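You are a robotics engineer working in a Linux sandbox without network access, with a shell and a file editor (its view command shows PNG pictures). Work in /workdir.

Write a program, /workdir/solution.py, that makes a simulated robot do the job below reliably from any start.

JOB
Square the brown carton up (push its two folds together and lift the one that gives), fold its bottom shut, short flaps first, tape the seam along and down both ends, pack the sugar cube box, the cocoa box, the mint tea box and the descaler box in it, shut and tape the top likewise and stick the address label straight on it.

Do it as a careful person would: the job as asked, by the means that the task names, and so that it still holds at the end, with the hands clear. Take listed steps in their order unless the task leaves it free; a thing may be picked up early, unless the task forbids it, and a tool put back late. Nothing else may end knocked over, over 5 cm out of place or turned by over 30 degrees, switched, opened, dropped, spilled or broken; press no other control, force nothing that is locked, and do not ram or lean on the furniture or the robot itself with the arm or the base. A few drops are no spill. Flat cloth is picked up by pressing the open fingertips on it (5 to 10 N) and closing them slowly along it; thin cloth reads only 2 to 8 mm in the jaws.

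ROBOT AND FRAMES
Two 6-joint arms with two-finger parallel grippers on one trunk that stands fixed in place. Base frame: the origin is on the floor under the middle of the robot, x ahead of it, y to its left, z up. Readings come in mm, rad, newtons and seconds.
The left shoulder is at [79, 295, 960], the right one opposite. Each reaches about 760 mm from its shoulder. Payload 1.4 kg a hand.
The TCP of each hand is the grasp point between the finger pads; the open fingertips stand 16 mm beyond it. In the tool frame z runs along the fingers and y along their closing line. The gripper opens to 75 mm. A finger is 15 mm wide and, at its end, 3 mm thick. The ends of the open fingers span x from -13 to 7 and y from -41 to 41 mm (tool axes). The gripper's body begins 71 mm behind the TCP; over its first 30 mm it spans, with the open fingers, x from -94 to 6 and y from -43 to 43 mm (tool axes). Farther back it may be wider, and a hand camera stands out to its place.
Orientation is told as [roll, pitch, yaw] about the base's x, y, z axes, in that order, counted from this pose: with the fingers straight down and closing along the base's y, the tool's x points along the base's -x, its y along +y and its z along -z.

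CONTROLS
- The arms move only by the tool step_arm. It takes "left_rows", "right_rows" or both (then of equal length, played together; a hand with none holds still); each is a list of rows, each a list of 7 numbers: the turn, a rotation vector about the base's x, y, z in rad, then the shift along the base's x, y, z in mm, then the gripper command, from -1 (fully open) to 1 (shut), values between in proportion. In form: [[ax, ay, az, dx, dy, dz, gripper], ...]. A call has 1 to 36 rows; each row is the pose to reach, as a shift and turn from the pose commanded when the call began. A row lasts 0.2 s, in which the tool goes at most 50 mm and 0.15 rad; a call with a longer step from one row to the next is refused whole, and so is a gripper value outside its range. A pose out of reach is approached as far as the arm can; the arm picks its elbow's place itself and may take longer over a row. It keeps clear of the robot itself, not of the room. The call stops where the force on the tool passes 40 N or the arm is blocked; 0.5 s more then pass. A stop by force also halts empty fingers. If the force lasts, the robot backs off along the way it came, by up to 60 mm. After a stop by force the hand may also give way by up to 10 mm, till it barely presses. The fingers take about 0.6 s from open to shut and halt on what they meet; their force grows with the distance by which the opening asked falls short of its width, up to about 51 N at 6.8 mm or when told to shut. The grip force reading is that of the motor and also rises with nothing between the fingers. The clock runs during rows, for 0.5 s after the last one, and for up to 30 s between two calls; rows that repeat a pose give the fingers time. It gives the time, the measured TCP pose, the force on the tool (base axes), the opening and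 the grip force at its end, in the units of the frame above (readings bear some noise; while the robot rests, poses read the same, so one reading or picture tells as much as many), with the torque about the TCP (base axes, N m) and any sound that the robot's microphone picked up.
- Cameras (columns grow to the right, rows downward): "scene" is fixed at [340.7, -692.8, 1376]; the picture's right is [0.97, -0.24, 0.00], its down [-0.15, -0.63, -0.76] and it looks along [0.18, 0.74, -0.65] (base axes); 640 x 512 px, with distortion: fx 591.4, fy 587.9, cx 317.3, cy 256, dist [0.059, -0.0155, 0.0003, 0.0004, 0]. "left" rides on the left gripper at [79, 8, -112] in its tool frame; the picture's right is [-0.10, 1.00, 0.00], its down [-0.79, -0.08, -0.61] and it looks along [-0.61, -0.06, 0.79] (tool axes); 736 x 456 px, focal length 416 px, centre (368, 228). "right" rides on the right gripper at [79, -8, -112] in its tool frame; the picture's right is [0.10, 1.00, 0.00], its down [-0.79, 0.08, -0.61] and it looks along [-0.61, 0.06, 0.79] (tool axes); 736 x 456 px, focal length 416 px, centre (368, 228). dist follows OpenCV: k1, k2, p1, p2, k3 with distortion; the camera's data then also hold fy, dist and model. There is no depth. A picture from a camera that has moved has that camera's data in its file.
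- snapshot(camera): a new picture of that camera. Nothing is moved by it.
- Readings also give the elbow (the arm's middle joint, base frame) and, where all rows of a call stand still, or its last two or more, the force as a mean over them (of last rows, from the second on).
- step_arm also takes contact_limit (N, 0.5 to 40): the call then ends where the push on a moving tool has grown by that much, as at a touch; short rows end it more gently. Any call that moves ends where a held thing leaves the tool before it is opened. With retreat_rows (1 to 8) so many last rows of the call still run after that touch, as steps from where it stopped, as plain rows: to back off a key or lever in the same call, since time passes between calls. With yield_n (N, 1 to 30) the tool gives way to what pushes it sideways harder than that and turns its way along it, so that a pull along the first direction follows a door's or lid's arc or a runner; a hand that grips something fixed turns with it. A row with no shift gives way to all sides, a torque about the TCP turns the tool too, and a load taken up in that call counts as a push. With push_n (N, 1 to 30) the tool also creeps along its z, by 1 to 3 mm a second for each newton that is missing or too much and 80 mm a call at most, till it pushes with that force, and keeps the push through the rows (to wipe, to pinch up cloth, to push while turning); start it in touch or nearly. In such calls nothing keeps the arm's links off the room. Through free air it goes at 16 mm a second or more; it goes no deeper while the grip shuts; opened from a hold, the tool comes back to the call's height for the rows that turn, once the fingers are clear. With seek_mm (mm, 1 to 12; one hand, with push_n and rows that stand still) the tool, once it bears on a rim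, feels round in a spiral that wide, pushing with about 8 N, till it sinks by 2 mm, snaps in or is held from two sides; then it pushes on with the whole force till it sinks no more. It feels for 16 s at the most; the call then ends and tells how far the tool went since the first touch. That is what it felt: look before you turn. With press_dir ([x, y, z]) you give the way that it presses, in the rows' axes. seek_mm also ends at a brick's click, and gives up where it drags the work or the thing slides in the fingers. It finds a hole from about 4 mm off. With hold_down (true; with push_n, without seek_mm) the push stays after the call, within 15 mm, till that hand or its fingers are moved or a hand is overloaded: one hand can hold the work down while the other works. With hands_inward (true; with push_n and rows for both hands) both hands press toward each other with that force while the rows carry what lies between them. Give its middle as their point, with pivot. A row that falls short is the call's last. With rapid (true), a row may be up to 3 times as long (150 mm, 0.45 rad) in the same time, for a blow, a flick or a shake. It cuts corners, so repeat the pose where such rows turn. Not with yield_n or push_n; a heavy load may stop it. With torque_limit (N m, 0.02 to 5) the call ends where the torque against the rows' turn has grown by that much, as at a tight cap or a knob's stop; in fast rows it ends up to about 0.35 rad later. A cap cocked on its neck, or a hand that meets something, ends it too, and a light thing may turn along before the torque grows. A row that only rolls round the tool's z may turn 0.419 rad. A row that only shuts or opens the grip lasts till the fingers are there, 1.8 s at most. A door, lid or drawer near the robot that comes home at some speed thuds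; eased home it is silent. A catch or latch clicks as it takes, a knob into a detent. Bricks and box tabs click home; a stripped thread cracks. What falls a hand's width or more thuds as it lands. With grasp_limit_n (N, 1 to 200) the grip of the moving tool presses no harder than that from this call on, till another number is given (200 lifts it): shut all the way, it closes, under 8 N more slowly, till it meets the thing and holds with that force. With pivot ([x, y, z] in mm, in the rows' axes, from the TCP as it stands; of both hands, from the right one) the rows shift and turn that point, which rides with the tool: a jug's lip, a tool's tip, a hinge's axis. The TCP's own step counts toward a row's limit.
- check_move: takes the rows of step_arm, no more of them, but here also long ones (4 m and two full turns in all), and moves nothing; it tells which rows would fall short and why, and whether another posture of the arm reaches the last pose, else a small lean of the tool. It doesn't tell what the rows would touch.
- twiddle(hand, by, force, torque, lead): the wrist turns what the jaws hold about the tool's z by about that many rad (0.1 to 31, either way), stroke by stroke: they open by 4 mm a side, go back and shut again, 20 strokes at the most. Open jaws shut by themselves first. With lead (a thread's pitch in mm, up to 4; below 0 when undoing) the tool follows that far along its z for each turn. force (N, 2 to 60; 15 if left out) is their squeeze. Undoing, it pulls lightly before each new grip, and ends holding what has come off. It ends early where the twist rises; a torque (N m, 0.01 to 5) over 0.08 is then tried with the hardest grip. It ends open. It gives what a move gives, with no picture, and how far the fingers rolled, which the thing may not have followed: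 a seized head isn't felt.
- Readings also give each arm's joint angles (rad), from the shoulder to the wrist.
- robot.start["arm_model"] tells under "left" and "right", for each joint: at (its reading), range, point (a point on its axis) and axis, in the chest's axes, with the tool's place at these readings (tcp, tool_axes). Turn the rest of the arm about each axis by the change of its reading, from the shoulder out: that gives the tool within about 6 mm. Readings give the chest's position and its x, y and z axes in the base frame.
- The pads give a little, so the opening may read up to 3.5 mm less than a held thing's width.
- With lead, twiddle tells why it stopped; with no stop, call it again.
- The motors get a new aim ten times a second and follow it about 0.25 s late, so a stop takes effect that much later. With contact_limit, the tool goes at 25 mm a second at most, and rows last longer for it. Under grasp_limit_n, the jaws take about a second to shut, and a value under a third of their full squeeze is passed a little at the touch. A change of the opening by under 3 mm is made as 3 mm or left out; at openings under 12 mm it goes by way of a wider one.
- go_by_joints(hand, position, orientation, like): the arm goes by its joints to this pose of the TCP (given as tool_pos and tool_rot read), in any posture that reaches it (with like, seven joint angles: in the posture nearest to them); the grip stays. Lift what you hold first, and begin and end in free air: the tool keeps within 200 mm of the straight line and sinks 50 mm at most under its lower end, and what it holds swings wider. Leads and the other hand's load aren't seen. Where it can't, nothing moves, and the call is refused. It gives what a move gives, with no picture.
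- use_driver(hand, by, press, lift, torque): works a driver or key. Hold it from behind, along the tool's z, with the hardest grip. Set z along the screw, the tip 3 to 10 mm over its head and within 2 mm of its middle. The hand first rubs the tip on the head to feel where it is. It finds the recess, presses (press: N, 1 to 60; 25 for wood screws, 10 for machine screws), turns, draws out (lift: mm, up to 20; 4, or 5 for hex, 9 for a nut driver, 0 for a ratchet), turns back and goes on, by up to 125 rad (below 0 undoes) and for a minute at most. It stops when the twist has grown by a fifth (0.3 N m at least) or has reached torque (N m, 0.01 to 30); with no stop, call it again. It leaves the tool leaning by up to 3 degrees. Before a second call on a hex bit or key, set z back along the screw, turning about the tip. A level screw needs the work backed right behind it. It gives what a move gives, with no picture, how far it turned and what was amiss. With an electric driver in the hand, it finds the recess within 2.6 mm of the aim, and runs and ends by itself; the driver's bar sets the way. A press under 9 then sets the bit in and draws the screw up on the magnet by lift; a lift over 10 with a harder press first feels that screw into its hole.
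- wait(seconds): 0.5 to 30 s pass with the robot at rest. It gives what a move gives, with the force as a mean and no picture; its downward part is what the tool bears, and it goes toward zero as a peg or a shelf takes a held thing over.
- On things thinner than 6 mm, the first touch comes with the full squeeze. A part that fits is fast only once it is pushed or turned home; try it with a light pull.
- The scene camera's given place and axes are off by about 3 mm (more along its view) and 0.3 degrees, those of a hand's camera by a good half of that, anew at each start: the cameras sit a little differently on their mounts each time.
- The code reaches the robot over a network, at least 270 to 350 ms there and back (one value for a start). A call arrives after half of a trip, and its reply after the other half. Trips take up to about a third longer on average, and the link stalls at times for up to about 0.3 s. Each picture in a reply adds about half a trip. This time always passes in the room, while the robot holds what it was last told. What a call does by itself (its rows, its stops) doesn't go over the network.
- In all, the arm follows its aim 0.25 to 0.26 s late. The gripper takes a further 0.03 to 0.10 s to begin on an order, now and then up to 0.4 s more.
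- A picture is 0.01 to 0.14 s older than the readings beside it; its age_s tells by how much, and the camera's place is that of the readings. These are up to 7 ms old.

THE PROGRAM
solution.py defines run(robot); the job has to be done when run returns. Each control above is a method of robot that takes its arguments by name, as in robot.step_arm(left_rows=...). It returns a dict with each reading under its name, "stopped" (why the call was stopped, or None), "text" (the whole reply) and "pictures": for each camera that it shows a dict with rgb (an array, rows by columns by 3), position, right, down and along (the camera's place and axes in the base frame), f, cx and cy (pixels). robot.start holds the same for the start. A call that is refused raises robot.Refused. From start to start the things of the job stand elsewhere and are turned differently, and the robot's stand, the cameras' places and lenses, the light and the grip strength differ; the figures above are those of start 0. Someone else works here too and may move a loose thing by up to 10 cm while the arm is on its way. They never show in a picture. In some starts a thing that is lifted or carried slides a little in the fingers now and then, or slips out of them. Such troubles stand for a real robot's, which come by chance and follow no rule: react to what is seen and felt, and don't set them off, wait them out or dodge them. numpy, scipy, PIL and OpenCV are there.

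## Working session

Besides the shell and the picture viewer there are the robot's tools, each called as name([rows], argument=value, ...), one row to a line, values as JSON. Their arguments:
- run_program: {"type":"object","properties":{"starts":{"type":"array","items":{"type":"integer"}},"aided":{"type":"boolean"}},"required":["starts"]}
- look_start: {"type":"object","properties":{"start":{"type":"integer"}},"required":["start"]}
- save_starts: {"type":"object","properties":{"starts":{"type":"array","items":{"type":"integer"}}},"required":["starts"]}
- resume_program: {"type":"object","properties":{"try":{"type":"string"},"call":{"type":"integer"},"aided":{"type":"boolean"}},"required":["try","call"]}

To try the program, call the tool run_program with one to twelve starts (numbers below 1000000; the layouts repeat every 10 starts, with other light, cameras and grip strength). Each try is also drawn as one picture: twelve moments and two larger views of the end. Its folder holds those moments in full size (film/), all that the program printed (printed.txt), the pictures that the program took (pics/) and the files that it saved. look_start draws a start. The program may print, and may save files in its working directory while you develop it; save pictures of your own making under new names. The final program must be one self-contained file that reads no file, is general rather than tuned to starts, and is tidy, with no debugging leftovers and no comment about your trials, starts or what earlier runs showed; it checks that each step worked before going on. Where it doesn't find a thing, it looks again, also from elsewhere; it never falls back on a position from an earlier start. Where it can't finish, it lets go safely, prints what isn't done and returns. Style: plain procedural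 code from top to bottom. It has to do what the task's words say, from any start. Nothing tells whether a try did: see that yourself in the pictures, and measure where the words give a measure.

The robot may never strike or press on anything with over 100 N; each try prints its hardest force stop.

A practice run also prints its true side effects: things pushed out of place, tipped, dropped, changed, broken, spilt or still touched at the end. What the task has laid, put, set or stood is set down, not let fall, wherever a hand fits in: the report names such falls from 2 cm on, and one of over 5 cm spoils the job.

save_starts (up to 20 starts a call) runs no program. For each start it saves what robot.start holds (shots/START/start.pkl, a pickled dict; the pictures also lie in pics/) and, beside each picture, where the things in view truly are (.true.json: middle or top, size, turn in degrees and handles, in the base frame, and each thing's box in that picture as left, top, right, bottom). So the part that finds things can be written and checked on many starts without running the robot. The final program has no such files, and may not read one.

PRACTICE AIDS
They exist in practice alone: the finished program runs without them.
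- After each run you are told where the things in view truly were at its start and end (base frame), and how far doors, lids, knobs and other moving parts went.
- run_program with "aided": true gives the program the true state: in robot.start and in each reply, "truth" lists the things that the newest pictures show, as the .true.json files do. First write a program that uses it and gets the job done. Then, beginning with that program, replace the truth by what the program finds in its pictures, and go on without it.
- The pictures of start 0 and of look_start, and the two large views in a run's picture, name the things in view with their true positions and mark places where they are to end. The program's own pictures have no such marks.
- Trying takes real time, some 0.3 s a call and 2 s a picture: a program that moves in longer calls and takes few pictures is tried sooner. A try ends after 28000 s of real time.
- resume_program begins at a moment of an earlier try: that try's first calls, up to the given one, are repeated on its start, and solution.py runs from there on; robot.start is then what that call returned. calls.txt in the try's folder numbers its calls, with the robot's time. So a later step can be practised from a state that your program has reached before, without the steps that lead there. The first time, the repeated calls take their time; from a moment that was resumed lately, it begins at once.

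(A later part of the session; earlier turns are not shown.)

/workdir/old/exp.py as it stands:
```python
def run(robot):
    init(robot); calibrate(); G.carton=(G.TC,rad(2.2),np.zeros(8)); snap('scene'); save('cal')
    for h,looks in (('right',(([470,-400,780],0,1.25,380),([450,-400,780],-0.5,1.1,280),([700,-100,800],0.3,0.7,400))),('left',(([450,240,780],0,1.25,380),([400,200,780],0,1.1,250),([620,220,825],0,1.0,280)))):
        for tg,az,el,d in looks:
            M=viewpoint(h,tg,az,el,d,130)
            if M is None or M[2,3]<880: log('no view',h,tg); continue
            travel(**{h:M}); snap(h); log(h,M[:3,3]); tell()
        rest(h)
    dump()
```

```bash
cd /workdir && sed -n 1,330p steps.py
```

```text
#### Choosing places and postures
def best(options,ratings):
    """The first of the options whose ratings all reach 1, or else the one whose worst rating is highest."""
    top,choice=-np.inf,None
    for option in options:
        worst=1.; DEV.k=0
        for rating in ratings(option):
            DEV.k+=1
            if rating<worst: DEV.w=DEV.k
            worst=min(worst,rating)
            if worst<top+0.04: break
        else: top,choice=worst,option; DEV.at=vars(DEV).get('w')
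        if top>0.95: break
    log('  best of rated %.2f'%top,'@%s'%DEV.at,ratings.__qualname__)
    return choice
def surroundings(*spared):
    """Points of all the things but the carton."""
    return cloud([part for name in G.things if name not in spared for part in solids(name)],15)
def reachable(h,*poses):
    margin=room(h,*poses); return margin/0.12 if margin>0.02 else margin-9
def fitness(h,w,poses,points):
    """Ratings of how far a hand in these poses is within reach, and how far from the points and the table."""
    for M in poses:
        yield reachable(h,M); yield min(hand_gaps(M,w,points).min(),hand_height(M,w)+4)/12
def spaced(slabs,points,gap=15): return(slab_gap(points,[s])/gap for s in slabs)
def places(x,y,z,headings):
    """Frames for the carton's middle round a place, the nearest first; the headings of its length are in degrees."""
    grid=product(range(-75,76,15),range(-90,91,15),range(len(headings)))
    for dx,dy,k in sorted(grid,key=lambda at: np.hypot(at[0],at[1])+12*at[2]):
        if x+dx>G.table_front+60: yield pose([x+dx,y+dy,z],Rz(rad(headings[k]-90)))
def ways(stages):
    """Each hand's list of poses, from stages that each give the poses of both."""
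    stages=list(stages); return {h:[stage[h] for stage in stages] for h in SIDE}
def expect(*states):
    """Note what may become of the carton in this step."""
    G.outcomes=list(states)
def hold(h,name,grasp,balls):
    """Note that a hand has a thing, with this pose in the thing's frame."""
    G.held[h]=SimpleNamespace(name=name,grasp=grasp,source=G.things.pop(name)); G.load[h]=np.c_[ap(inv(grasp),balls[:,:3]),balls[:,3]]; G.sought=None
def release(h):
    G.held[h]=None; G.load[h]=np.zeros((0,4)); G.weight[h]=(0,None)
def lay(h,place):
    """Set down on the table what a hand holds."""
    name=G.held[h].name; P=place@G.held[h].grasp
    travel(**{h:shift(P,EZ*45)}); move(12,**{h:shift(P,EZ*20)}); settle(h); move(5,**{h:shift(P,EZ*3)})
    release(h); G.things[name]=place; move(4,hold=2,**{h:P}); grip(h,min(75,width(h)+28),grasp_limit_n=200); move(15,**{h:toward(h,P,EZ*70)})
def review(*states):
    """Get the hands out of the way and see what has become of the carton."""
    before,G.carton=G.carton,states[0]; park(); G.carton=before; see_carton(*states)

#### Squaring the carton up
def pin_pose(C,y,z): return tip(ap(C,[30,y,z]),facing(azimuth(C[:3,1])-0.3,0.85,-PI/2))
def bend_pose(C,skew,lean,force=0.):
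    """The right hand on the raised fold or, once that is upright, on the wall under it."""
    low=np.clip((PI/2-skew)/0.3,0,1); along=np.array([np.cos(skew),0,np.sin(skew)]); normal=np.cross(EY,along)
    place=[105,-15,CARD]+(along*150+[6,0,-20])*low+(along*128+normal*6)*(1-low)
    return press('right',tip(ap(C,place),Rz(azimuth(C[:3,1]))@Rx(0.1)@Ry(-lean)@DOWN),C[:3,:3]@normal*-force)
def square_place():
    """Where the carton can be opened, bent over and picked up, as a frame of its front wall."""
    points=surroundings()
    def ratings(M):
        C=M@pose([0,0,0],Rz(-PI/2))
        yield from fitness('left',0,[pin_pose(C,*at) for at in((-165,55),(-135,14),(-112,3))],points); yield reachable('left',press('left',pin_pose(C,-112,3),-EZ*9))
        yield from fitness('right',0,[shift(bend_pose(C,rad(31),0.4),C[:3,0]*15)],points)
        for skew in(31,90,138): yield from spaced(panels(carton(C,rad(skew),np.zeros(8))),points)
        for h in SIDE: yield from fitness(h,36,[clamp_pose(h,shift(M,EZ*78),0,GRAB[False],20)],points)
    return best(places(495,-35,TABLE,[90,82,98]),ratings)@pose([0,0,0],Rz(-PI/2))
# The edge of the shut fingertips that meets a fold of the flat carton.
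LEADING={h:np.array([-3,-3.3*SIDE[h],16]) for h in SIDE}
# The hands slant, so that only that edge touches.
FOLD_TILT={'left':0.5,'right':0.35}
def fold_pose(h,C,u,z,lean,inward=0.,down=0.):
    """A hand with that edge at (u, z) in the frame of the front wall."""
    M=tip(ap(C,[u,0,z]),C[:3,:3]@Rz(PI/2)@Rx(-SIDE[h]*FOLD_TILT[h])@Ry(-lean)@DOWN,LEADING[h])
    return press(h,M,C[:3,0]*inward*SIDE[h]-EZ*down,LEADING[h])
def fold_lean(h,points,*stages):
    """How far a hand best leans its fingers in these poses at a fold, and how well that will do."""
    def ratings(lean):
        for *at,force in stages:
            yield reachable(h,fold_pose(h,*at,lean,force))/1.2; yield (hand_gaps(fold_pose(h,*at,lean),0,points).min()+4)/10
    lean=best(np.arange(0,0.8,0.05),ratings); return lean,min(ratings(lean))
def take_folds(goal,force,rise,*last):
    """Set the fingertips against both folds of the flat carton, which is to go to a goal where the right hand has these last poses.

    The left hand rests on the table and the right one is raised by rise.
    Returns a function for the poses of both hands on that way, and the height of the right hand's tip.
    """
    points=surroundings(); C=G.carton.frame
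    def leans(C,goal):
        yield fold_lean('left',points,(C,-113,90,0),(C,-112,3,0),(C,-105,3,force),(goal,-107,3,12),(goal,-135,60,0))
        yield fold_lean('right',points,(C,263,90,0),(C,262,2,0),(C,254,35,0),(C,255,9,force)); yield fold_lean('right',points,*[(goal,*at) for at in last])
    offset=best([pose(EY*y) for y in(0,-12,12,-24,24,-34,34)],lambda offset: (rating for _,rating in leans(C@offset,goal@offset)))
    C,goal=C@offset,goal@offset; left,early,late=(lean for lean,_ in leans(C,goal))
    def beside(gap,low,high): return {'left':fold_pose('left',C,-105-gap,low,left),'right':fold_pose('right',C,255+gap,high,early)}
    def found(h): return ap(inv(C)@here(h),LEADING[h])[2]
    travel({'left':0,'right':0},**beside(8,90,90)); confirm_carton(); move(15,**beside(8,15,14)); settle('left','right')
    move(4,hold=1,**beside(7,10*left-15,10*early-10)); low=found('left'); wanted=high=found('right')+rise; log('  table',low,high,left,early)
    def both(gone,u,z,inward,down=0.):
        frame=blend(C,goal,gone); weight=2+inward/5*(gone==0)
        return {'left':fold_pose('left',frame,-105,low,left,inward+2*(gone>0),weight),'right':fold_pose('right',frame,u,z,early+(late-early)*gone,inward,down)}
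    move(4,left=fold_pose('left',C,-112,low,left,0,3),right=fold_pose('right',C,262,high,early)); settle('right')
    for _ in range(4):
        move(4,hold=1,**both(0,255,high,3)); off=found('right')-wanted; log('  contact',off)
        if abs(off)<(0.9 if rise>6 else 3): break
        move(4,hold=1,**ways(both(0,u,z,0) for u,z in((255,high),(263,high),(263,high-off)))); high-=off
    move(6,hold=1,**both(0,255,high,6)); check_folds(344); return both,high
def check_folds(least):
    """The distance between the fingertips, which tells whether they still have the folds between them."""
    span=norm(ap(here('left'),TIP)-ap(here('right'),TIP)); log('  folds',span); require(span>least,'the fingers missed the folds'); return span
def leave_folds(goal):
    out=goal[:3,0]*15
    move(15,left=[toward('left',G.aim['left'],d) for d in(EZ*3-out,EZ*100-out*1.6)],right=[toward('right',G.aim['right'],out+EZ*z) for z in(5,90)])
def skid(M,N):
    """Slide the flat carton between the fingertips."""
    goal=placed(N).frame; both,high=take_folds(goal,6,4,(255,9,6),(268,90,0))
    move(8,0.04,1,**ways(both(t,255,high,4) for t in np.linspace(0.1,1,10))); move(8,**both(1,255,high,0)); leave_folds(goal)
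def open_folds():
    """Push the two folds together, lift the one that gives, and take the opening carton to its place."""
    if G.carton.skew>rad(22): return
    goal=square_place(); points=surroundings(); force=19; G.carton=flat(G.carton.frame)
    def pushable(M,clear=True):
        C=placed(M).frame
        for h,u,z in(('left',-105,3),('right',255,9)):
            lean,rating=fold_lean(h,points,(C,u-8*SIDE[h],90,0),(C,u,z,20))
            yield 7-6*flex(h,fold_pose(h,C,u,z,lean),C[:3,0]*20,LEADING[h])[1] if rating>-9 else 0
            if clear: yield rating; yield from spaced(panels(placed(M)),points,8)
    # The arms push hardest across their own length.
    if min(pushable(middle(),False))<0.6: slide(best(places(*middle()[:3,3],[90,82,74]),pushable))
    expect(*[carton(frame,rad(31),np.zeros(8)) for frame in(goal,G.carton.frame)])
    # The carton only gives where the right hand meets the upper of its two layers.
    both,high=take_folds(goal,force,(8.7,9.7,7.7)[G.tries%3],(115,145,5),(200,150,0))
    def lifted(lift,force): return both(0,255-lift**2/500,high+lift,force,force*lift/360)
    def opened(skew,force,gone,under):
        at=np.array([107+150*np.cos(rad(skew)),1+150*np.sin(rad(skew))-under]); return both(gone,*at,*force*unit(at+[105,0]))
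    move(12,hold=1,**lifted(0,force)); span=check_folds(328); move(5,hold=1,**lifted(42,force)); check_folds(322)
    move(10,**ways([opened(25,10,0,4),opened(35,7,0,5)]))
    if check_folds(315)>span+4:
        move(8,**ways(lifted(*at) for at in((42,6),(0,5),(0,0)))); leave_folds(G.carton.frame); raise Trouble('the carton stayed flat')
    for stage in((45,6,.3,6),(55,6,1,7),(70,5,1,10),(84,5,1,14)): move(10,**opened(*stage))
    move(12,**ways(opened(skew,force,1,under) for skew,force,under in((65,2,10),(50,1,8),(38,0,6),(32,0,3)))); leave_folds(goal)
    review(*G.outcomes,G.carton,flat(goal)); require(G.carton.skew>rad(22),'the carton has fallen flat again')
def overbend():
    """Pin the carton by a flap and hold it bent well past square, so that it springs back to square."""
    open_folds(); C,skew=G.carton.frame,G.carton.skew
    if skew>rad(83): return
    expect(carton(C,PI/2,np.zeros(8))); skews=np.linspace(skew,rad(142 if skew<rad(60) else 148),10)
    lean=best(np.arange(0.1,0.9,0.05),lambda lean: (reachable('right',bend_pose(C,a,lean)) for a in skews))
    first=shift(bend_pose(C,skew,lean),C[:3,0]*15); pins=[pin_pose(C,*at) for at in((-165,55),(-135,14),(-112,8),(-112,3))]
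    travel({'left':0,'right':0},left=pins[0],right=shift(first,EZ*60)); confirm_carton()
    move(12,left=pins[1],right=first); settle('left'); move(6,left=pins[2:]); move(12,hold=2,left=press('left',pins[3],-EZ*9))
    way=[bend_pose(C,a,lean,min(4,(a-skew)*5)) for a in skews]
    move(10,hold=1,right=way[:5]); move(10,hold=2,right=way[5:]); wait(20)
    back=[bend_pose(C,a,lean) for a in np.linspace(skews[-1],rad(70),7)]
    move(12,right=back+[shift(back[-1],C[:3,0]*20+EZ*60)]); move(12,left=pins[2::-1])
    review(*G.outcomes,G.carton); require(abs(G.carton.skew-PI/2)<rad(8) or G.carton.skew>PI/2,'the carton is not square')

#### Moving the carton
def shove_point(h): return np.array([0,SIDE[h]*108,8 if middle()[2,3]>TABLE+65 else 28])
def shove_pose(h,M,posture,force=0.,off=0.):
    normal=M[:3,1]*SIDE[h]; R=facing(azimuth(-normal)+posture[0],posture[1])
    return press(h,touch(ap(M,shove_point(h))+normal*off,normal,R),-normal*force)
def shove_postures(h,M,N):
    """Heading and tilt with which a hand presses on an end wall of the carton, at M and at N. Its fingertips only grip aslant."""
    points=surroundings(); walls=ap(inv(middle()),cloud(panels(G.carton),10)); walls=walls[norm(walls-shove_point(h),axis=1)>30]
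    def ratings(A,posture):
        yield (abs(posture[0])-0.5)/0.2
        yield from fitness(h,0,[shove_pose(h,A,posture,off=off) for off in(25,0)],points); yield reachable(h,shove_pose(h,A,posture,7))
        yield hand_gaps(inv(A)@shove_pose(h,A,posture),0,walls).min()/6
    options=[np.array(posture) for posture in product(np.outer([1,-1],np.arange(0.6,1.3,0.1)).ravel()*SIDE[h],np.arange(0.45,1.2,0.12))]
    def liking(posture): return abs(posture[0])/2-posture[1]-np.sign(posture[0])*SIDE[h]
    last=best(sorted(options,key=liking),lambda posture: ratings(N,posture))
    def on_the_way(first): return(rating for t in(0,0.25,0.5,0.75) for rating in ratings(blend(M,N,t),first*(1-t)+last*t))
    return best(sorted(options,key=liking),on_the_way),last
def shove(M,N):
    """Slide the carton between the two hands."""
    ends={h:shove_postures(h,M,N) for h in SIDE}
    def both(*stages): return {h:[shove_pose(h,blend(M,N,t),ends[h][0]*(1-t)+ends[h][1]*t,*how) for t,*how in stages] for h in SIDE}
    travel({'left':0,'right':0},**{h:way[0] for h,way in both((0,0,25)).items()}); confirm_carton()
    move(12,**both((0,0,8))); settle('left','right'); move(5,hold=1,**both((0,),(0,7)))
    move(8,hold=1,**both(*[(t,7) for t in np.linspace(0.1,1,10)])); move(8,**both((1,),(1,0,25)))
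def drag(M,N):
    """Slide the open carton by its near long flap."""
    def at(A,R,back=0.): return A@pose([-76.6,0,100],R)@pose([0,0,-back])
    postures=[facing(heading,tilt) for tilt in(0.1,0.3,-0.2,0.5,-0.4) for heading in(PI/2,-PI/2)]
    R=best(postures,lambda R: (reachable('right',at(A,R,back)) for A in(M,N) for back in(0,70)))
    park('left'); travel({'right':50},right=at(M,R,70)); confirm_carton()
    move(12,right=at(M,R,50)); settle('right'); move(10,right=at(M,R)); settle('right'); pinch_card('right')
    pull=unit(N[:3,3]-M[:3,3]+1e-6)*(3.2-0.65*len(set(BOXES)&set(G.things)))
    move(6,0.04,1,right=[press('right',at(blend(M,N,t),R),pull) for t in np.linspace(0.1,1,10)]); move(6,hold=1,right=at(N,R))
    grip('right',30); move(12,right=at(N,R,70))
def slide(N):
    """Slide the carton to a place."""
    for within in(1,1.3,1.6):
        M=middle(); N=shift(N,EZ*(M[2,3]-N[2,3]))
        if alike(M,N,12*within,0.09*within): return
        expect(placed(blend(M,N,0.5)),placed(N))
        if G.carton.skew<rad(22): log('  skid',M[:2,3],N[:2,3],np.degrees([azimuth(M[:3,1]),azimuth(N[:3,1])])); skid(M,N)
        elif M[2,3]<TABLE+65 and abs(G.carton.flaps[upper_flaps(G.carton)[0]])<0.25: drag(M,N)
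        else: shove(M,N)
        review(placed(N))
    require(alike(middle(),N,25,0.17),'the carton does not slide to its place')
def station(options,ratings):
    """Slide the carton to the best of these places, unless it will do where it is."""
    present=min(ratings(middle()))
    if present>0.7: return
    place=best(options,ratings)
    if min(ratings(place))>present+0.15: slide(place)
# Where the hands clamp the end walls: to turn the carton on to its flaps, and to lay it down again.
GRAB={False:(-22,46),True:(-62,15)}
def clamp_pose(h,M,turned,grab,out=0.,force=0.):
    """An open hand flat on an end wall of the carton, which has been turned over by so much."""
    s=SIDE[h]; angle=rad(100); lean=np.arcsin(min(np.sin(rad(24)),0.215/-np.cos(angle+turned)))
    R=M[:3,:3]@Ry(angle-PI)@Rx(-s*(PI/2-lean))@Rz(s*PI/2)@DOWN
    return press(h,tip(ap(M,[grab[0],s*(108+out),grab[1]]),R,NAIL),-M[:3,1]*s*force)
def tumble_way(M,N):
    """The carton's frames and turns as it is lifted at M, turned a quarter away from the robot, and set down at N."""
    way=[]
    for t in np.linspace(0,1,21):
        A=blend(M,N@pose([0,0,0],Ry(PI/2)),t); A[2,3]=TABLE+24+(M[2,3]-TABLE)*np.cos(t*PI/2)+(N[2,3]-TABLE)*np.sin(t*PI/2); way.append((A,t*PI/2))
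    return way+[(shift(way[-1][0],-EZ*26),PI/2)]
def tumble(to_lie):
    """Turn the carton over by a quarter between the hands: from lying on to its top flaps, or from there to lying."""
    if lying(G.carton)==to_lie: return
    grab=GRAB[to_lie]; points=surroundings()
    def holdable(M):
        yield from spaced(panels(placed(M)),points,6)
        for h in SIDE: yield from fitness(h,36,[clamp_pose(h,M,0,grab,20),clamp_pose(h,M,0,grab,0,9)],points)
        yield 1-max(0,abs(azimuth(M[:3,0]))-0.4)*3
    station(places(500,-30,middle()[2,3],[90]),holdable); M=middle()
    def ratings(N):
        end=N@pose([0,0,0],Ry(PI/2)); yield from spaced(panels(placed(end)),points)
        for h in SIDE: yield from fitness(h,36,[clamp_pose(h,end,PI/2,grab,14)],points)
        for h in SIDE: yield from fitness(h,36,(clamp_pose(h,*at,grab,0,9) for at in tumble_way(M,N)[:2:-3]),points)
    way=tumble_way(M,best(places(*((480,-20,828) if to_lie else(435,-20,877)),[90]),ratings)); expect(placed(shift(way[-1][0],EZ*2)))
    def both(way,*how): return {h:[clamp_pose(h,*at,grab,*how) for at in way] for h in SIDE}
    travel({'left':36,'right':36},**{h:clamp_pose(h,M,0,grab,20) for h in SIDE}); confirm_carton()
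    move(15,**both([(M,0)],8)); settle('left','right'); move(4,**both([(M,0)])); move(8,hold=2,**both([(M,0)],0,9))
    span=norm(ap(here('left'),NAIL)-ap(here('right'),NAIL)); log('  clamp',span); require(abs(span-216)<22,'the hands do not hold the carton')
    move(10,**both(way[:-1],0,9)); move(4,hold=2,**both(way[-1:],0,9)); move(8,**both(way[-1:])); move(8,**both([way[-1],way[-2]],14))
    review(*G.outcomes,G.carton); require(lying(G.carton)==to_lie,'the carton has not turned over')
def stand_pose(M,N,t,back=0.):
    """The left hand on the upper long flap of the carton, on its way from lying at M to standing at N."""
    A=blend(M,N@pose([0,0,0],Ry(PI/2)),t); A[2,3]=TABLE+53.7*np.sin(t*PI/2)+78.2*np.cos(t*PI/2)
    return A@pose([-114,-20,76.6],facing(-0.58,PI/2,-PI/2))@pose([0,0,-back])
def stand_fitness(M,N,points):
    yield from fitness('left',36,(stand_pose(M,N,*at) for at in((0,60),(0,),(1,55),(1,),(.25,),(.5,),(.75,))),points)
    yield from spaced([*panels(placed(M)),*panels(placed(N@pose([0,0,0],Ry(PI/2))))],points)
def stand_up():
    """Pull the lying carton up by a flap on to its taped bottom."""
    if not lying(G.carton): return
    points=surroundings(); goal=best(*pack_places(placed(shift(middle(),-EZ*24.5)@pose([0,0,0],Ry(PI/2)))))
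    slide(best(places(500,-50,828,[118,124,112]),lambda M: stand_fitness(M,pose([*goal[:2,3],803.7],M[:3,:3]),points))); M=middle()
    halfway=[pose([*place[:2,3],803.7],blend(goal,M,t)[:3,:3]) for place in(goal,*places(440,-50,0,[90])) for t in(0,0.5,1)]
    N=best(halfway[:120],lambda N: stand_fitness(M,N,points)); expect(placed(N@pose([0,0,0],Ry(PI/2))))
    travel({'left':36},left=stand_pose(M,N,0,60)); confirm_carton()
    move(12,left=stand_pose(M,N,0,45)); settle('left'); move(10,left=stand_pose(M,N,0)); settle('left'); pinch_card('left')
    move(10,0.06,1,left=[press('left',stand_pose(M,N,t),EZ*0.6*(1-t)) for t in np.linspace(0,1,13)])
    move(5,hold=1,left=press('left',G.aim['left'],-EZ*0.5)); grip('left',24); move(12,left=stand_pose(M,N,1,55))
    review(*G.outcomes,G.carton); require(not lying(G.carton),'the carton has not stood up')
def pinch_card(h):
    grip(h,0); require(1<width(h)<6,'the fingers did not get the flap')

#### Folding the flaps
def short_flap_pose(h,M,R,angle,force=0.,off=0.,radius=60,face=1):
    """A shut hand on the outer (face 1) or inner (-1) face of an upper short flap that stands at this angle."""
    s=SIDE[h]; along=np.array([0,-s*np.sin(angle),np.cos(angle)]); normal=M[:3,:3]@[0,s*np.cos(angle),np.sin(angle)]*face
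    return press(h,touch(ap(M,[0,s*106.6,47]+along*radius)+normal*(1.6+off),normal,M[:3,:3]@R),-normal*force)
def splay_pose(h,M,lean,out,force=0.,off=0.,radius=64):
    R=facing(-PI/2,lean) if h=='left' else Rx(np.interp(out,[0,1,2],[-0.12,0,0.3]))@facing(0,lean)
    return short_flap_pose(h,M,R,-out,force,off,radius,-1)
# How far each short flap is bent outward; it springs back to six tenths of that.
SPLAY={'left':rad(120),'right':rad(88)}
def splay_fitness(h,M,lean,points): return fitness(h,0,(splay_pose(h,M,lean,*at) for at in((0,0,16,100),(0.5,3),(1.2,4),(SPLAY[h],4.5))),points)
def splay():
    """Bend the short top flaps outward, out of the way of the hand that packs."""
    flaps=upper_flaps(G.carton)[2:]; rest=-0.6*np.array(list(SPLAY.values()))
    if all(G.carton.flaps[flaps]<rest+0.3): return
    station(*pack_places(G.carton)); M=middle(); points=surroundings()
    lean={h:best(np.arange(0.25,0.9,0.05),lambda lean: splay_fitness(h,M,lean,points)) for h in SIDE}
    start=dict(zip(SIDE,np.clip(-G.carton.flaps[flaps],0,1))); expect(folded(flaps,rest))
    def both(*stages): return {h:[splay_pose(h,M,lean[h],max(start[h],part*SPLAY[h]),*how) for part,*how in stages] for h in SIDE}
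    travel({'left':0,'right':0},**{h:way[0] for h,way in both((0,0,16,100)).items()}); confirm_carton(); settle('left','right')
    move(10,**both((0,0,14),(0,0,4))); outs={h:np.clip(rad(range(0,121,10)),start[h],SPLAY[h]) for h in SIDE}
    move(10,hold=1,**{h:[splay_pose(h,M,lean[h],out,np.interp(out,[0,0.5,2.1],[0,3.2,4.8])) for out in outs[h]] for h in SIDE}); wait(5)
    move(10,**both((0.83,2.8),(0.71,1.2),(0.58,),(0.5,0,25))); move(15,**{h:toward(h,G.aim[h],EZ*50) for h in SIDE})
    review(*G.outcomes); require(all(G.carton.flaps[flaps]<rest+0.35),'a short flap still stands up')
def fold_postures(h,M,keys):
    """Heading and tilt of a hand at each of these angles of its short flap, clear of the long flaps."""
    points=surroundings(); long=cloud(panels(G.carton)[4+upper_flaps(G.carton)[:2]],8); chosen=[]
    options=[np.array(posture) for posture in product(np.arange(0,2.35,0.1),np.arange(0.15,1.1,0.1))]
    for angle in keys[::-1]:
        usual=[1.3,np.interp(angle,[-1.5,0,1.2,2.3,2.65],[0.9,1.05,0.8,0.75,0.3])]; later=chosen[0] if chosen else(angle,np.array(usual))
        def ratings(posture):
            for t in(0,0.5):
                between=posture*(1-t)+later[1]*t if chosen else posture; a=angle*(1-t)+later[0]*t; R=facing(-SIDE[h]*between[0],between[1])
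                P=short_flap_pose(h,M,R,a,0,0,102 if a==keys[0] else 60); yield from fitness(h,0,[P],points)
                yield reachable(h,short_flap_pose(h,M,R,a,(max(4.5,2*a+0.3)-keys[0])*(a>=0))); yield hand_gaps(P,0,long).min()/9
        chosen.insert(0,(angle,best(sorted(options,key=lambda posture: norm(posture-usual)+norm(posture-later[1])/2),ratings)))
    log('  postures',h,[p for _,p in chosen])
    return np.array([posture for _,posture in chosen]).T
def fold_short(farthest):
    """Press both short flaps in past level and hold them there, so that they stay down."""
    M=middle(); flaps=upper_flaps(G.carton)[2:]; splayed=dict(zip(SIDE,np.maximum(-G.carton.flaps[flaps],0))); rest=farthest*0.62
    keys={h:[-splayed[h]-0.33,0,0.7,1.4,farthest] for h in SIDE}; postures={h:fold_postures(h,M,keys[h]) for h in SIDE}; expect(folded(flaps,rest))
    def at(h,angle,*how):
        heading,tilt=(np.interp(angle,keys[h],values) for values in postures[h])
        return short_flap_pose(h,M,facing(-SIDE[h]*heading,tilt),angle,*how)
    travel({'left':0,'right':0},**{h:at(h,keys[h][0],0,0,102) for h in SIDE}); confirm_carton(); settle('left','right')
    move(10,**{h:[at(h,keys[h][0]*(1-t),2*t*splayed[h],0,max(80-66*t,58-3*G.tries)) for t in np.linspace(0,1,7)] for h in SIDE})
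    move(10,**{h:[at(h,rad(a),min(4,a/10+3*splayed[h])) for a in range(0,61,10)] for h in SIDE})
    move(10,hold=2,**{h:[at(h,a,0.5+a*2+splayed[h],0,np.interp(a,[1.2,2,2.3,2.6],[60,55,55,60])) for a in np.linspace(rad(70),farthest,9)] for h in SIDE}); wait(30)
    log('  short',[ap(inv(M)@here(h),TIP) for h in SIDE])
    move(10,**{h:[at(h,*stage) for stage in((farthest-0.26,3.5,0,55),(farthest-0.52,2,0,55),(rest,0,0,55),(rest,0,15,50))] for h in SIDE})
    move(12,**{h:toward(h,G.aim[h],EZ*70+M[:3,1]*SIDE[h]*20) for h in SIDE})
    review(*G.outcomes); require(G.carton.flaps[flaps].min()>rad(55),'a short flap has not stayed down')
def roll_pose(M,side,angle,back=0.,force=0.):
    """The left hand on the end of the far (side 1) or near (-1) long flap."""
    P=M@pose([side*(76.6-52*np.sin(angle)),94,50.5+52*np.cos(angle)],Ry(-side*angle)@facing(-PI/2,rad(72)))
    return press('left',P@pose([0,0,-back]),-EZ*force)
def keep_pose(M,z,force=0.): return press('right',tip(ap(M,[-24,0,z]),M[:3,:3]@facing(0,0.4),NAIL),-EZ*force)
def fold_long(side):
    """Roll a long flap down over the short ones; it springs back to about halfway."""
    flaps=upper_flaps(G.carton); flap=flaps[(side+1)//2]
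    if G.carton.flaps[flap]>rad(30): return
    place_for_taping(); M=middle(); start=G.carton.flaps[flap]
    expect(folded(flap,rad(43))); springy=side>0 and G.carton.flaps[flaps[2:]].min()<rad(88)
    travel({'left':40},left=roll_pose(M,side,start,50))
    if springy: travel({'right':75},right=keep_pose(M,90))
    confirm_carton()
```

```bash
cd /workdir && sed -n '331,$p' steps.py
```

```text
    if springy: move(10,right=keep_pose(M,70)); settle('right'); move(6,hold=1,right=[keep_pose(M,48),keep_pose(M,36,2)])
    move(12,left=roll_pose(M,side,start,36)); settle('left'); move(10,left=roll_pose(M,side,start)); settle('left'); pinch_card('left')
    move(8,0.07,2,left=[roll_pose(M,side,a,0,3) for a in np.linspace(start+0.05,rad(78),9)]); wait(3)
    move(8,0.06,1,left=[roll_pose(M,side,rad(a),0,force) for a,force in((66,1.5),(56,0.7),(47,0))])
    grip('left',16); move(10,left=[roll_pose(M,side,rad(47),42),shift(roll_pose(M,side,rad(47),60),EZ*15)])
    if springy: move(12,right=[keep_pose(M,55),shift(keep_pose(M,140),-M[:3,0]*25)])
    review(*G.outcomes); require(G.carton.flaps[flap]>rad(25),'a long flap has not stayed down')

#### Taping
# The hand's pose in the gun's frame: for taping, and turned about for carrying it.
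TAPE_GRASP=pose([-190,32.5,-7],DOWN@Rz(PI))
def carry_grasp(tilt=35): return pose([-190-tilt*0.186,32.5,-7],Ry(-rad(tilt))@DOWN)
def take_gun(grasp):
    inspect('tape gun','right',[-165,45,0],330)
    P=G.things['tape gun']@grasp; travel({'right':50},right=shift(P,EZ*70))
    move(15,right=shift(P,EZ*12)); settle('right'); move(5,right=P); settle('right'); grip('right',0)
    require(17<width('right')<27,'the fingers did not get the handle')
    hold('right','tape gun',grasp,GUN_BALLS); G.weight['right']=(4.5,ap(inv(grasp),[-125,50,0])); move(8,right=shift(P,EZ*40))
def gun_fitness(place,grasps,points): return fitness('right',50,(shift(place@grasp,EZ*z) for grasp in grasps for z in(0,70)),points)
def carry_gun(place):
    """Take the gun to a place, by a grasp that is within reach at both ends."""
    points=surroundings('tape gun'); grasps=[carry_grasp(tilt) for tilt in(35,20,50,5)]+[TAPE_GRASP]
    def ratings(grasp): return(2*rating for A in(G.things['tape gun'],place) for rating in gun_fitness(A,[grasp],points))
    take_gun(best(grasps,ratings)); lay('right',place)
def turn_gun():
    """Lay the gun so that it can be taken for taping."""
    home=G.homes['tape gun']; points=surroundings('tape gun'); others=np.r_[points,cloud(panels(G.carton))]
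    if min(gun_fitness(G.things['tape gun'],[TAPE_GRASP],points))>0.5: return
    options=sorted(product(range(0,-101,-20),[-25],rad(range(20,81,6))),key=lambda x: 60*x[2]-x[0])
    def ratings(place):
        yield from gun_fitness(place,(TAPE_GRASP,carry_grasp()),points); yield from spaced(ap(place,GUN_SOLIDS),others,50)
    carry_gun(best((slid(home,*x,HUB) for x in options),ratings))
def return_gun():
    home=G.homes['tape gun']
    if alike(G.things['tape gun'],home,15,0.1): return
    carry_gun(home); park(); find('tape gun')
    require(alike(G.things['tape gun'],home,25,0.17),'the tape gun is not back in its place')
def gun_pose(M,y,z,lean):
    """The gun with its roller at (y, z) over the carton's seam and its handle leaning toward the left end."""
    x=-EZ*np.cos(lean)-EY*np.sin(lean); up=EZ*np.sin(lean)-EY*np.cos(lean)
    return M@pose([0,y,z],np.c_[x,up,np.cross(x,up)])
def roller_pose(M,grasp,y,z,lean,force=(0,0)): return press('right',gun_pose(M,y,z,lean)@grasp,M[:3,:3]@np.r_[0,force],inv(grasp)[:3,3])
def straddle_pose(M,y,z,force=0.): return press('left',tip(ap(M,[0,y,z]),M[:3,:3]@facing(-PI/2,0.55),NAIL),-EZ*force)
def aside_pose(M): return tip(ap(M,[140,30,100]),facing(-PI/2,1.1))
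def steady_pose(M,z,force=0.): return press('left',tip(ap(M,[45,-25,z]),facing(-1.6,1.28)),-EZ*force)
def steady(M):
    """Bear down on the carton: harder while it is empty, and less hard where the arm counts that as being blocked."""
    for force in np.array([1,0.8,0.6])*(12 if M[2,3]>TABLE+100 else 8):
        try: move(8,hold=1,left=[steady_pose(M,58),steady_pose(M,58,force)]); return
        except Trouble: continue
def gun_gap(P,guns):
    """Least distance from the left arm, with its hand at P, to the gun in any of these poses."""
    if room('left',P)<0: return -99.
    arm=links('left',angles('left',P)); centres=np.concatenate([ap(gun,GUN_BALLS[:,:3]) for gun in guns])
    return (cdist(arm[:,:3],centres)-arm[:,3:]-np.tile(GUN_BALLS[:,3],len(guns))).min()
GUN_LEAN=rad(57)
def place_for_taping():
    """Bring the carton to where the long flaps can be rolled down and the seam taped."""
    points=surroundings(); others=surroundings('tape gun'); on_flaps=middle()[2,3]>TABLE+100
    def ratings(M):
        yield reachable('right',roller_pose(M,TAPE_GRASP,121,1,GUN_LEAN,(-5,0)))*3
        yield reachable('left',steady_pose(M,58,12)); yield (gun_gap(steady_pose(M,58),[gun_pose(M,y,58,GUN_LEAN) for y in(92,123)])+8)/22
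        if on_flaps: yield max(reachable('right',shove_pose('right',M,(-1.2,tilt),7),shove_pose('right',M,(-1.2,tilt),0,25)) for tilt in(0.7,0.9,1.15))
        guns=[gun_pose(M,*at) for at in((-150,16,0),(-119,6,0),(-100,64,0),(92,64,GUN_LEAN),(121,1,GUN_LEAN),(139,1,rad(30)))]
        yield from fitness('right',22,[P@TAPE_GRASP for P in guns]+[keep_pose(M,90)],others)
        yield from fitness('left',40,[steady_pose(M,52),aside_pose(M),straddle_pose(M,45,118),straddle_pose(M,45,52,13)],points)
        yield from fitness('left',40,(roll_pose(M,side,a,back) for side in(1,-1) for a,back in((0,50),(0,0),(rad(78),0),(rad(47),60))),points)
        yield from spaced(panels(placed(M)),points); yield from spaced([part for P in guns for part in ap(P,GUN_SOLIDS)],others,12)
    station(places(505,-100,middle()[2,3],[140,145,135,150,130]),ratings)
def run_gun():
    """Hold the long flaps down, run the gun up one end, along the seam and down the other end, and cut."""
    M=middle(); grasp=G.held['right'].grasp; axle=ap(inv(grasp),[0,0,0]); push=5; down=8; tail=6
    shut=folded(upper_flaps(G.carton),SHUT); expect(shut)
    def roller(*at): return roller_pose(M,grasp,*at)
    def found(): return ap(inv(M)@here('right'),axle)[1:]
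    def round_corner(start,lean):
        """Feel the roller round an edge; start is the angle from upright of the face that it leaves."""
        def normal(a): return np.array([np.sin(a),np.cos(a)])
        place=first=found(); lead=6
        for _ in range(18):
            sunk=(first-place)@normal(start); log('  corner',place,lead)
            if sunk>20: return
            a=start+np.arccos(np.clip(1-(sunk-1)/17,0,1)); onward=normal(a+PI/2)
            move(8,hold=1,right=roller(*(place+lead*onward),lean,0.5*onward-3.5*normal(min(a+0.3*(sunk>3),start+PI/2))))
            lead=lead+4 if(found()-place)@onward<2.5 else 6; place=found()
        raise Trouble('the roller does not go round an edge')
    travel({'left':68},right=roller(-150,tail+10,0),left=straddle_pose(M,45,118)); confirm_carton()
    move(10,left=straddle_pose(M,45,100)); settle('left')
    for z,force,opening in((88,1,66),(78,4,60),(68,7,52),(60,9,44),(54,11,38),(52,13,34)): move(8,openings={'left':opening},left=straddle_pose(M,45,z,force))
    held=ap(inv(M)@here('left'),NAIL); log('  straddle',held); require(held[2]<60,'the long flaps do not go down')
    see_carton(shut,retreat=False); M=middle()
    move(10,right=roller(-128,tail,0)); settle('right',point=axle); listen()
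    move(4,hold=2,right=[roller(-119,tail,0),roller(-119,tail,0,(push,0))]); log('  touch',found())
    move(4,hold=1,right=roller(-119,42,0,(push,0))); round_corner(-PI/2,0); top=found()[1]; sounds=[listen()]
    move(5,hold=1,right=[roller(y,top,0,(0,-down)) for y in(-80,-10)])
    # The tape now holds the flaps. The left hand makes way, and steadies the carton from behind the gun.
    move(10,left=[straddle_pose(M,45,50,4),straddle_pose(M,45,52),straddle_pose(M,60,85)]); travel({'left':0},left=aside_pose(M))
    move(5,0.04,1,right=[roller(95*t-10,top,GUN_LEAN*t,(0,-down)) for t in np.linspace(0.1,1,10)]+[roller(92,top,GUN_LEAN,(0,-push))])
    move(12,left=[steady_pose(M,z) for z in(90,64)]); settle('left'); steady(M)
    sounds.append(listen()); round_corner(0,GUN_LEAN); y,z=found()
    move(4,hold=1,right=[roller(min(y,121),z,GUN_LEAN,(-push,0)),roller(121,tail-5,GUN_LEAN,(-push,0))]); y,z=found(); sounds.append(listen()); log('  down',y,z,sounds)
    for lean in rad([50,43,36,29,22]):
        move(4,0.04,1,right=roller(y+max(0,rad(42)-lean)*26,z,lean,(-3,0)))
        if 'snap' in listen(): break
    G.taped=all('rip' in sound and 'snap' not in sound for sound in sounds)
    move(6,right=roller(y+18,z,lean)); move(12,left=[steady_pose(M,z) for z in(58,85)]); park('left'); move(12,right=roller(y+25,z+90,rad(30)))
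def tape():
    """Tape the seam at the upper end of the carton, and see that the tape lies on it."""
    if not G.taped:
        turn_gun(); place_for_taping(); take_gun(TAPE_GRASP); run_gun(); lay('right',G.held['right'].source)
    review(folded(upper_flaps(G.carton),SHUT)); scene=snap('scene'); whole,G.taped=G.taped,False
    seam=[share(scene,'tape',[ap(middle(),block((-12,y,52),(12,y+15,52.2)))]) for y in range(-97,90,15)]; log('  seam',np.array(seam))
    require(whole,'the tape did not run off in one piece'); require(min(seam)>0.3,'the tape does not cover the seam')

#### Packing
# For each box: its place in the carton, and the tilt of the hand that brings it.
SLOTS={'sugar cube box':(-31,48,0.06),'cocoa box':(31,48,0.06),'mint tea box':(31,-48,0.41),'descaler box':(-31,-48,0.41)}
def box_grasp(name):
    _,y,tilt=SLOTS[name]; return pose([6*np.sign(y),0,G.sizes[name][2]/2-3],facing(0,tilt))
def stow_pose(M,name,x,y,z,lean=0.):
    """The hand with a box whose lowest edge is at height z over (x, y) of the carton, leaning away from the long wall."""
    size=G.sizes[name]; pitch=max(0,np.interp(z,[-15,15,70],[0,0.2,0.4])-SLOTS[name][2])
    return M@pose([x,y,z+size[2]/2+size[1]/2*abs(np.sin(lean))],Rz(-PI/2)@Rx(lean)@Ry(-pitch))@box_grasp(name)
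def stow_way(name):
    x,y,_=SLOTS[name]; lean=0.24*np.sign(x)
    return [(0,110,108),(0,0.6*y,70),(0.9*x,y,15,lean),(x,y,-12,lean),(x,y,-48,lean)]
def pack_places(c):
    """Places for the standing carton c, rated by whether all slots are within reach and its splayed flaps leave the boxes free."""
    points=surroundings(); c=folded(upper_flaps(c)[2:],[-0.6*SPLAY[h] for h in SIDE],c)
    picks=[shift(G.things[name]@box_grasp(name),EZ*z) for name in BOXES if name in G.things for z in(0,50)]
    def ratings(M):
        yield from fitness('left',60,(stow_pose(M,name,*at) for name in BOXES for at in stow_way(name)[::2]),points)
        walls=panels(placed(M,c)); yield from spaced(walls,points); walls=cloud(walls,20)
        for P in picks: yield hand_gaps(P,75,walls).min()/12
        for h in SIDE: yield max(min(splay_fitness(h,M,lean,points)) for lean in(0.3,0.55,0.8))
    return places(425,-40,803.7,[118,126,134,142,150,156]),ratings
def grasp_fitness(name,P,points): return fitness('left',G.sizes[name][1]+16,(P@pose([0,0,-back]) for back in(0,25,50)),points)
def take_box(name,grasp):
    """Take a box by its long sides and lift it."""
    size=G.sizes[name]; above=pose([0,0,42/grasp[2,2]])
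    travel({'left':75},left=G.things[name]@grasp@above); settle('left'); spot(name,'left'); P=G.things[name]@grasp
    move(10,openings={'left':size[1]+18},left=P@pose([0,0,-28])); settle('left'); move(8,left=P); settle('left',within=2.5); grip('left',0,grasp_limit_n=25)
    require(abs(width('left')-size[1])<5,f'the fingers did not get the {name}')
    hold('left',name,grasp,np.array([(u*(size[0]/2-20),v*8,0,26) for u in(-1,0,1) for v in(-1,1)]))
    move(12,left=[shift(P,EZ*8),shift(P@pose([0,0,-42]),EZ*8)])
def free_box(name):
    """Where the hand has no room to take a box as its slot needs it, bring it back to where it first stood."""
    place=G.things[name]; home=G.homes[name]; others=surroundings(name); points=surroundings(); M=middle()
    if alike(place,home,15,0.2) or min(grasp_fitness(name,place@box_grasp(name),np.r_[others,cloud(panels(G.carton))]))>0.3: return
    ways=sorted(product(np.arange(-0.3,0.8,0.15),(0,PI),range(-30,31,15)),key=lambda way: abs(way[0]-0.15)+way[1]+abs(way[2])/60)
    grasps=[pose([along,0,G.sizes[name][2]/2-3],facing(heading,tilt)) for tilt,heading,along in ways]
    grasp=best(grasps,lambda grasp: (rating for A in(place,home) for rating in grasp_fitness(name,A@grasp,others)))
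    def aside(N):
        walls=panels(placed(N)); yield from spaced(walls,points,10)
        yield min(hand_gaps(place@grasp@pose([0,0,-back]),75,cloud(walls,20)).min() for back in(0,50))/15
    station(places(M[0,3]+20,M[1,3]-40,M[2,3],np.degrees(azimuth(M[:3,1]))+np.array([0,12,-12])),aside)
    take_box(name,grasp); lay('left',home)
def pack(name):
    """Set a box down in its slot."""
    if name not in G.things: return
    free_box(name); station(*pack_places(G.carton)); take_box(name,box_grasp(name)); size=G.sizes[name]; M=middle(); way=stow_way(name); x,y,_,lean=way[-1]
    travel(left=stow_pose(M,name,*way[0])); confirm_carton()
    move(12,left=[stow_pose(M,name,*at) for at in way[1:3]]); settle('left'); move(6,left=[stow_pose(M,name,*at) for at in way[3:]])
    P=G.aim['left']; move(5,hold=1,left=press('left',P,-EZ*1.2)); high=here('left')[2,3]-P[2,3]; log('  stowed',high)
    require(high<12,f'the {name} does not go down into the carton')
    release('left'); grip('left',size[1]+9,grasp_limit_n=200)
    move(12,left=[stow_pose(M,name,*at) for at in((x,y,-15,lean),(0.8*x,y,10,lean),way[1],(0,90,85))])
    log('  in slot',share(snap('left'),BOXES[name][0],[ap(M@pose([x,y,size[2]/2-47],Rz(PI/2)),block(-size/2,size/2))]))

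#### The label
LABEL_GRASP=tip([-43,0,0],facing(0,rad(70),-PI/2))
def label_pose(M,height,force=0.):
    """The left hand with the label's free end on the carton's top and its held end this high."""
    y=np.sqrt(100**2-min(height-3,52)**2)-57
    return press('left',M@tip([-37,y,52.1+height],facing(-PI/2,rad(70),-PI/2)),-EZ*force)
def dab_pose(M,x,y,height,force=0.): return press('right',tip(ap(M,[x,y,52.1+height]),M[:3,:3]@facing(0.4,0.6),NAIL),-EZ*force)
def peel_label():
    """Peel the label off its feeder by the end that stands out."""
    inspect('label','left',[0,0,0],240); B=G.things['label']; P=B@LABEL_GRASP
    travel({'left':26},left=shift(P,-B[:3,0]*45)); settle('left'); move(8,left=P); settle('left'); grip('left',0)
    move(5,hold=1,left=[shift(P,EZ*up-B[:3,0]*back) for back,up in((15,0),(40,3),(70,8),(100,20),(110,60))])
    left=share(snap('scene'),'white',[ap(B,LABEL)]); log('  label left',left); snap('left')
    require(left<0.4,'the label has stayed on its feeder')
    hold('left','label',LABEL_GRASP,np.array([[0,0,0,45.],[40,0,-10,45]])); G.things['feeder']=B
def stick_label():
    """Lay the label along the carton's top and press it on."""
    require(G.held['left'],'the label has been lost'); M=middle()
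    travel(left=label_pose(M,100)); confirm_carton()
    move(8,left=label_pose(M,68)); settle('left'); move(4,hold=1,left=[label_pose(M,height) for height in(52,40,25,12,5)])
    settle('left'); move(4,hold=1,left=label_pose(M,4,1))
    travel({'right':30},right=dab_pose(M,-37,-20,35)); move(8,right=dab_pose(M,-37,-20,10)); settle('right')
    move(6,hold=1,right=[dab_pose(M,-37,-20,0,force) for force in(0,6)])
    release('left'); grip('left',8); move(4,hold=1,left=shift(label_pose(M,4),M[:3,1]*45+EZ*4)); move(12,left=shift(label_pose(M,4),M[:3,1]*70+EZ*50)); park('left')
    for y in(-45,0,20,45):
        move(10,right=[G.aim['right']]+[dab_pose(M,-37,y,10)]); move(6,hold=1,right=[dab_pose(M,-37,y,0,force) for force in(0,6)])
    move(10,right=[dab_pose(M,-37,45,height) for height in(0,40)]); review(G.carton)
    on=share(snap('scene'),'white',[ap(middle()@pose([-37,0,52.1],Rz(PI/2)),LABEL)]); log('  label on',on)
    require(on>0.4,'the label is not on the carton')
```

```bash
cd /workdir && cat main.py dev.py exp.py
```

```text
#### The job
def begin(robot):
    G.robot=robot; G.last=robot.start; G.errors={'left':np.zeros(18),'right':np.zeros(18),'scene':np.zeros(6)}
    G.sent,G.q,G.aim,G.lag,G.trim,G.park,G.things,G.held,G.load,G.weight=({} for _ in range(10))
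    G.opening={h:75. for h in SIDE}; G.adrift=set(); G.heard=''
    G.gains={name:np.full(3,1/80) for name in('scene',*SIDE)}; G.carton=G.sought=None; G.outcomes=[]; G.taped=False
    G.sizes={name:np.array(size,float) for name,(_,size) in BOXES.items()}
    for h in SIDE: forget_aim(h); release(h)
    p=snap('scene'); G.drawings=np.zeros_like(p['open']); choose_parking(p)
CLOSING=[('fold the far long flap',fold_long,1),('fold the near long flap',fold_long,-1),('turn the tape gun',turn_gun),('tape the seam',tape)]
JOB=[('calibrate',calibrate),('find the things',survey),('open the carton',open_folds),('square the carton',overbend),('turn the bottom up',tumble,False),('fold the short bottom flaps',fold_short,rad(152)),*CLOSING,
    ('lay the carton down',tumble,True),('stand the carton up',stand_up),('splay the short top flaps',splay),
    *[(f'pack the {name}',pack,name) for name in BOXES],('fold the short top flaps',fold_short,rad(132)),*CLOSING,('put the tape gun back',return_gun),('peel the label off',peel_label),('stick the label on',stick_label)]
def give_way(*ways):
    """Shift the hands by the first of these ways that the arms can go."""
    for way in ways:
        try: move(10,**{h:toward(h,G.aim[h],d) for h,d in way.items()}); return
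        except Trouble:
            for h in way: anchor(h)
def free_hands():
    """Stop pressing, let go of a flap, back off, and put back what the hands still hold."""
    for h in SIDE:
        if h in G.adrift: anchor(h)
        held=G.held[h]
        if held and held.name!='label' and width(h)<12: G.things[held.name]=held.source; G.sought=held.name; release(h)
    busy=[h for h in SIDE if abs(G.q[h]-G.park[h]).max()>0.01]
    if busy: give_way({h:miss(h) for h in busy})
    for h in busy:
        if not G.held[h] and G.opening[h]==0 and width(h)>1: grip(h,min(75,width(h)+14),grasp_limit_n=200)
        give_way({h:EZ*45 if G.held[h] else G.aim[h][:3,2]*-45},{h:EZ*45},{h:EX*30+EZ*30})
    for h in SIDE:
        if G.held[h] and G.held[h].name!='label': lay(h,G.held[h].source)
    park()
def recover():
    """After a step has gone wrong, look at everything anew and bring the carton back if it has been moved."""
    free_hands(); before=G.carton
    if not G.things: return
    see_carton(before,*G.outcomes); scene=snap('scene')
    for name in set(G.things)&{'label',*BOXES}:
        M=locate(name,[scene],G.things[name],*USUAL[name][1:])
        if M is not None: G.things[name]=M; compare(name)
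    if G.sought in G.things: find(G.sought,scene); G.sought=None
    square=abs(G.carton.skew-PI/2)<0.2 and lying(G.carton)==lying(before) and abs(before.skew-PI/2)<0.2
    if square and not G.held['left'] and not alike(middle(),middle(before),30,0.2): slide(middle(before))
def attempt(name,step,arguments):
    """Try a step a few times. Tells whether it worked."""
    for G.tries in range(4):
        try:
            if G.tries: recover()
            step(*arguments); expect(); return True
        except (Trouble,G.robot.Refused) as trouble: print(f'Could not {name}: {trouble}.'); log('TROUBLE',trouble,[(fr.name,fr.lineno) for fr in traceback.extract_tb(trouble.__traceback__)][1:-1])
    return False
def run(robot):
    begin(robot)
    for done,(name,step,*arguments) in enumerate(JOB):
        if attempt(name,step,arguments): continue
        attempt('free the hands',free_hands,()); print('Not done:',', '.join(name for name,*_ in JOB[done:])); return
    print('The carton is packed, taped and labelled.')

import pickle,os,time,traceback
np.set_printoptions(precision=1,suppress=True,linewidth=220)
LOGF=[]; PICS=[]; DEV=SimpleNamespace(n=0,truth={},stage='',sup={})
def log(*a):
    if not LOGF: LOGF.append(open('dbg.txt','w'))
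    print(*a,file=LOGF[0],flush=True)
class Spy:
    def __init__(s,r): s.r=r; s.start=r.start; s.Refused=getattr(r,'Refused',KeyError)
    def __getattr__(s,name):
        def call(**k):
            DEV.n+=1; r=getattr(s.r,name)(**k)
            if name=='snapshot': DEV.truth={t['name']:t for t in r.get('truth',[])}; return r
            extra=[l for l in r['text'].split('\n') if not l.startswith(('left_','right_','chest','clock','left joints','right joints'))]
            hs=[h for h in SIDE if h+'_rows' in k or k.get('hand')==h]; old=G.last; G.last=r
            log(f'#{DEV.n} t={r["clock"]:.0f}',*[f'{h[0].upper()} {here(h)[:3,3]} e={miss(h)} F={np.array(r.get(h+"_mean force",r[h+"_wrist_force"]))} w={width(h)};' for h in hs],extra or '')
            G.last=old; return r
        return call
def keep_picture(p):
    if 'keep' in vars(DEV): PICS.append(dict(n=DEV.n,stage=DEV.stage,p={k:v for k,v in p.items() if k!='open'},open=np.packbits(p['open']),truth=DEV.truth,G=pickle.dumps({k:v for k,v in vars(G).items() if k not in('robot','drawings')})))
def dump(): pickle.dump(PICS,open('log.pkl','wb'))
def save(name):
    pickle.dump((DEV.n,{k:v for k,v in vars(G).items() if k!='robot'}),open(f'st_{name}.pkl','wb')); log('SAVED',name,'call',DEV.n)
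def load(robot,path):
    DEV.n,d=pickle.load(open('/workdir/runs/'+path+'.pkl','rb')); vars(G).update(d); G.robot=Spy(robot)
    G.heard=''; G.tries=0; G.taped=False
    if 'homes' not in d: G.homes=dict(G.things); G.homes['tape gun']=G.gun_home; G.sought=None
def true_carton(truth,c):
    t={k.replace('brown carton','').strip():v for k,v in truth.items() if k.startswith('brown carton')}; skew=c.skew; fl=c.flaps.copy()
    for n in ('left wall','right wall'):
        if n in t: skew=rad(t[n]['now'])
    if 'back wall' in t: skew=PI-rad(t['back wall']['now'])
    keys=['','right wall','back wall','left wall']+[f'{n} {e} flap' for e in('bottom','top') for n in('front','right','back','left')]
    for i,k in enumerate(keys[4:]):
        if k in t: fl[i]=rad(t[k]['now'])
    P=panels(carton(np.eye(4),skew,fl)).mean(1); idx=[i for i,k in enumerate(keys) if k in t]
    if len(idx)<3: return None
    A=P[idx]; B=np.array([t[keys[i]]['centre'] for i in idx]); R,_=Rotation.align_vectors(B-B.mean(0),A-A.mean(0))
    return carton(pose(B.mean(0)-R.apply(A.mean(0)),R.as_matrix()),skew,fl)
def true_thing(truth,name):
    t=truth.get({'tape gun':'red tape gun','label':'address label'}.get(name,name))
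    if t is None: return None
    M=pose(t['centre'],Rz(rad(t['yaw'])))
    return M@pose([141.5,-51,0]) if name=='tape gun' else M@pose([0,0,0],Rz(PI/2)) if name=='label' else M
def compare(*a):
    try: compare_(*a)
    except Exception as e: log('  compare failed',e)
def compare_(name,c=None):
    d=np.degrees
    if name=='carton':
        c=c or G.carton; t=true_carton(DEV.truth,c); M=middle(c); out=['  SEE carton',M[:3,3].round(),round(d(azimuth(M[:3,1]))),'sk',round(d(c.skew)),d(c.flaps).round().astype(int)]
        if t: N=middle(t); out+=['err',M[:3,3]-N[:3,3],round(d(azimuth(M[:3,1])-azimuth(N[:3,1])),1),'true sk',round(d(t.skew)),d(t.flaps).round().astype(int),'tilt',round(d(apart(pose([0,0,0],inv(N)[:3,:3]@t.frame[:3,:3]),pose([0,0,0],inv(M)[:3,:3]@c.frame[:3,:3]))[1]))]
        return log(*out)
    M=G.things[name]; N=true_thing(DEV.truth,name)
    log('  SEE',name,M[:3,3].round(),round(d(azimuth(M[:3,0]))),*([] if N is None else ['err',(inv(N)@M)[:3,3],round((d(azimuth((inv(N)@M)[:3,0]))+90)%180-90,1)]))
def worst_lack(h,way,w,things,given,ends):
    out=[]
    for n,q in enumerate(np.concatenate([np.linspace(a,b,20) for a,b in zip(way,way[1:])])):
        c=clearances(h,q,w,things); d=np.minimum(28,np.min([gaps+50*abs(q-end).max() for gaps,end in zip(given,ends)],0))-3-c; out.append((d.max(),n,d.argmax(),c[d.argmax()]))
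    d,n,k,c=max(out); return '' if d<5 else f"({(list(G.things)+['trunk']+['carton']*bool(G.carton)+['table','arm'])[k]} gap {c:.0f} at {n/20:.1f})"
import glob
CASES={'110_start4*/st_1':2}; LAST=99; RETRY=1
def run(robot):
    DEV.keep=1; first=0; last=LAST
    try:
        if robot.start['clock']>5:
            found={p[14:-4]:v for k,v in CASES.items() for p in glob.glob('/workdir/runs/'+k+'.pkl')}
            def unlike(k):
                r=pickle.load(open('/workdir/runs/'+k+'.pkl','rb'))[1]['last']
                return abs(r['clock']-robot.start['clock'])/3+sum(norm(np.subtract(r[h+'_tool_pos'],robot.start[h+'_tool_pos'])) for h in SIDE)
            case=min(found,key=unlike); load(robot,case); log('CASE',case,unlike(case)); first=int(case.split('_')[-1])+1; last=found[case]; hook(case)
        else: begin(Spy(robot))
        for i,(name,step,*args) in list(enumerate(JOB))[first:last+1]:
            DEV.stage=i; log('==',i,name,'%.0fs'%time.process_time(),time.strftime('%H:%M:%S'))
            if not RETRY: step(*args)
            elif not attempt(name,step,args): attempt('free the hands',free_hands,()); break
            save(str(i))
        log('== END',time.strftime('%H:%M:%S'))
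    except Exception: log(traceback.format_exc(limit=-4))
    dump()
def hook(case): pass
```

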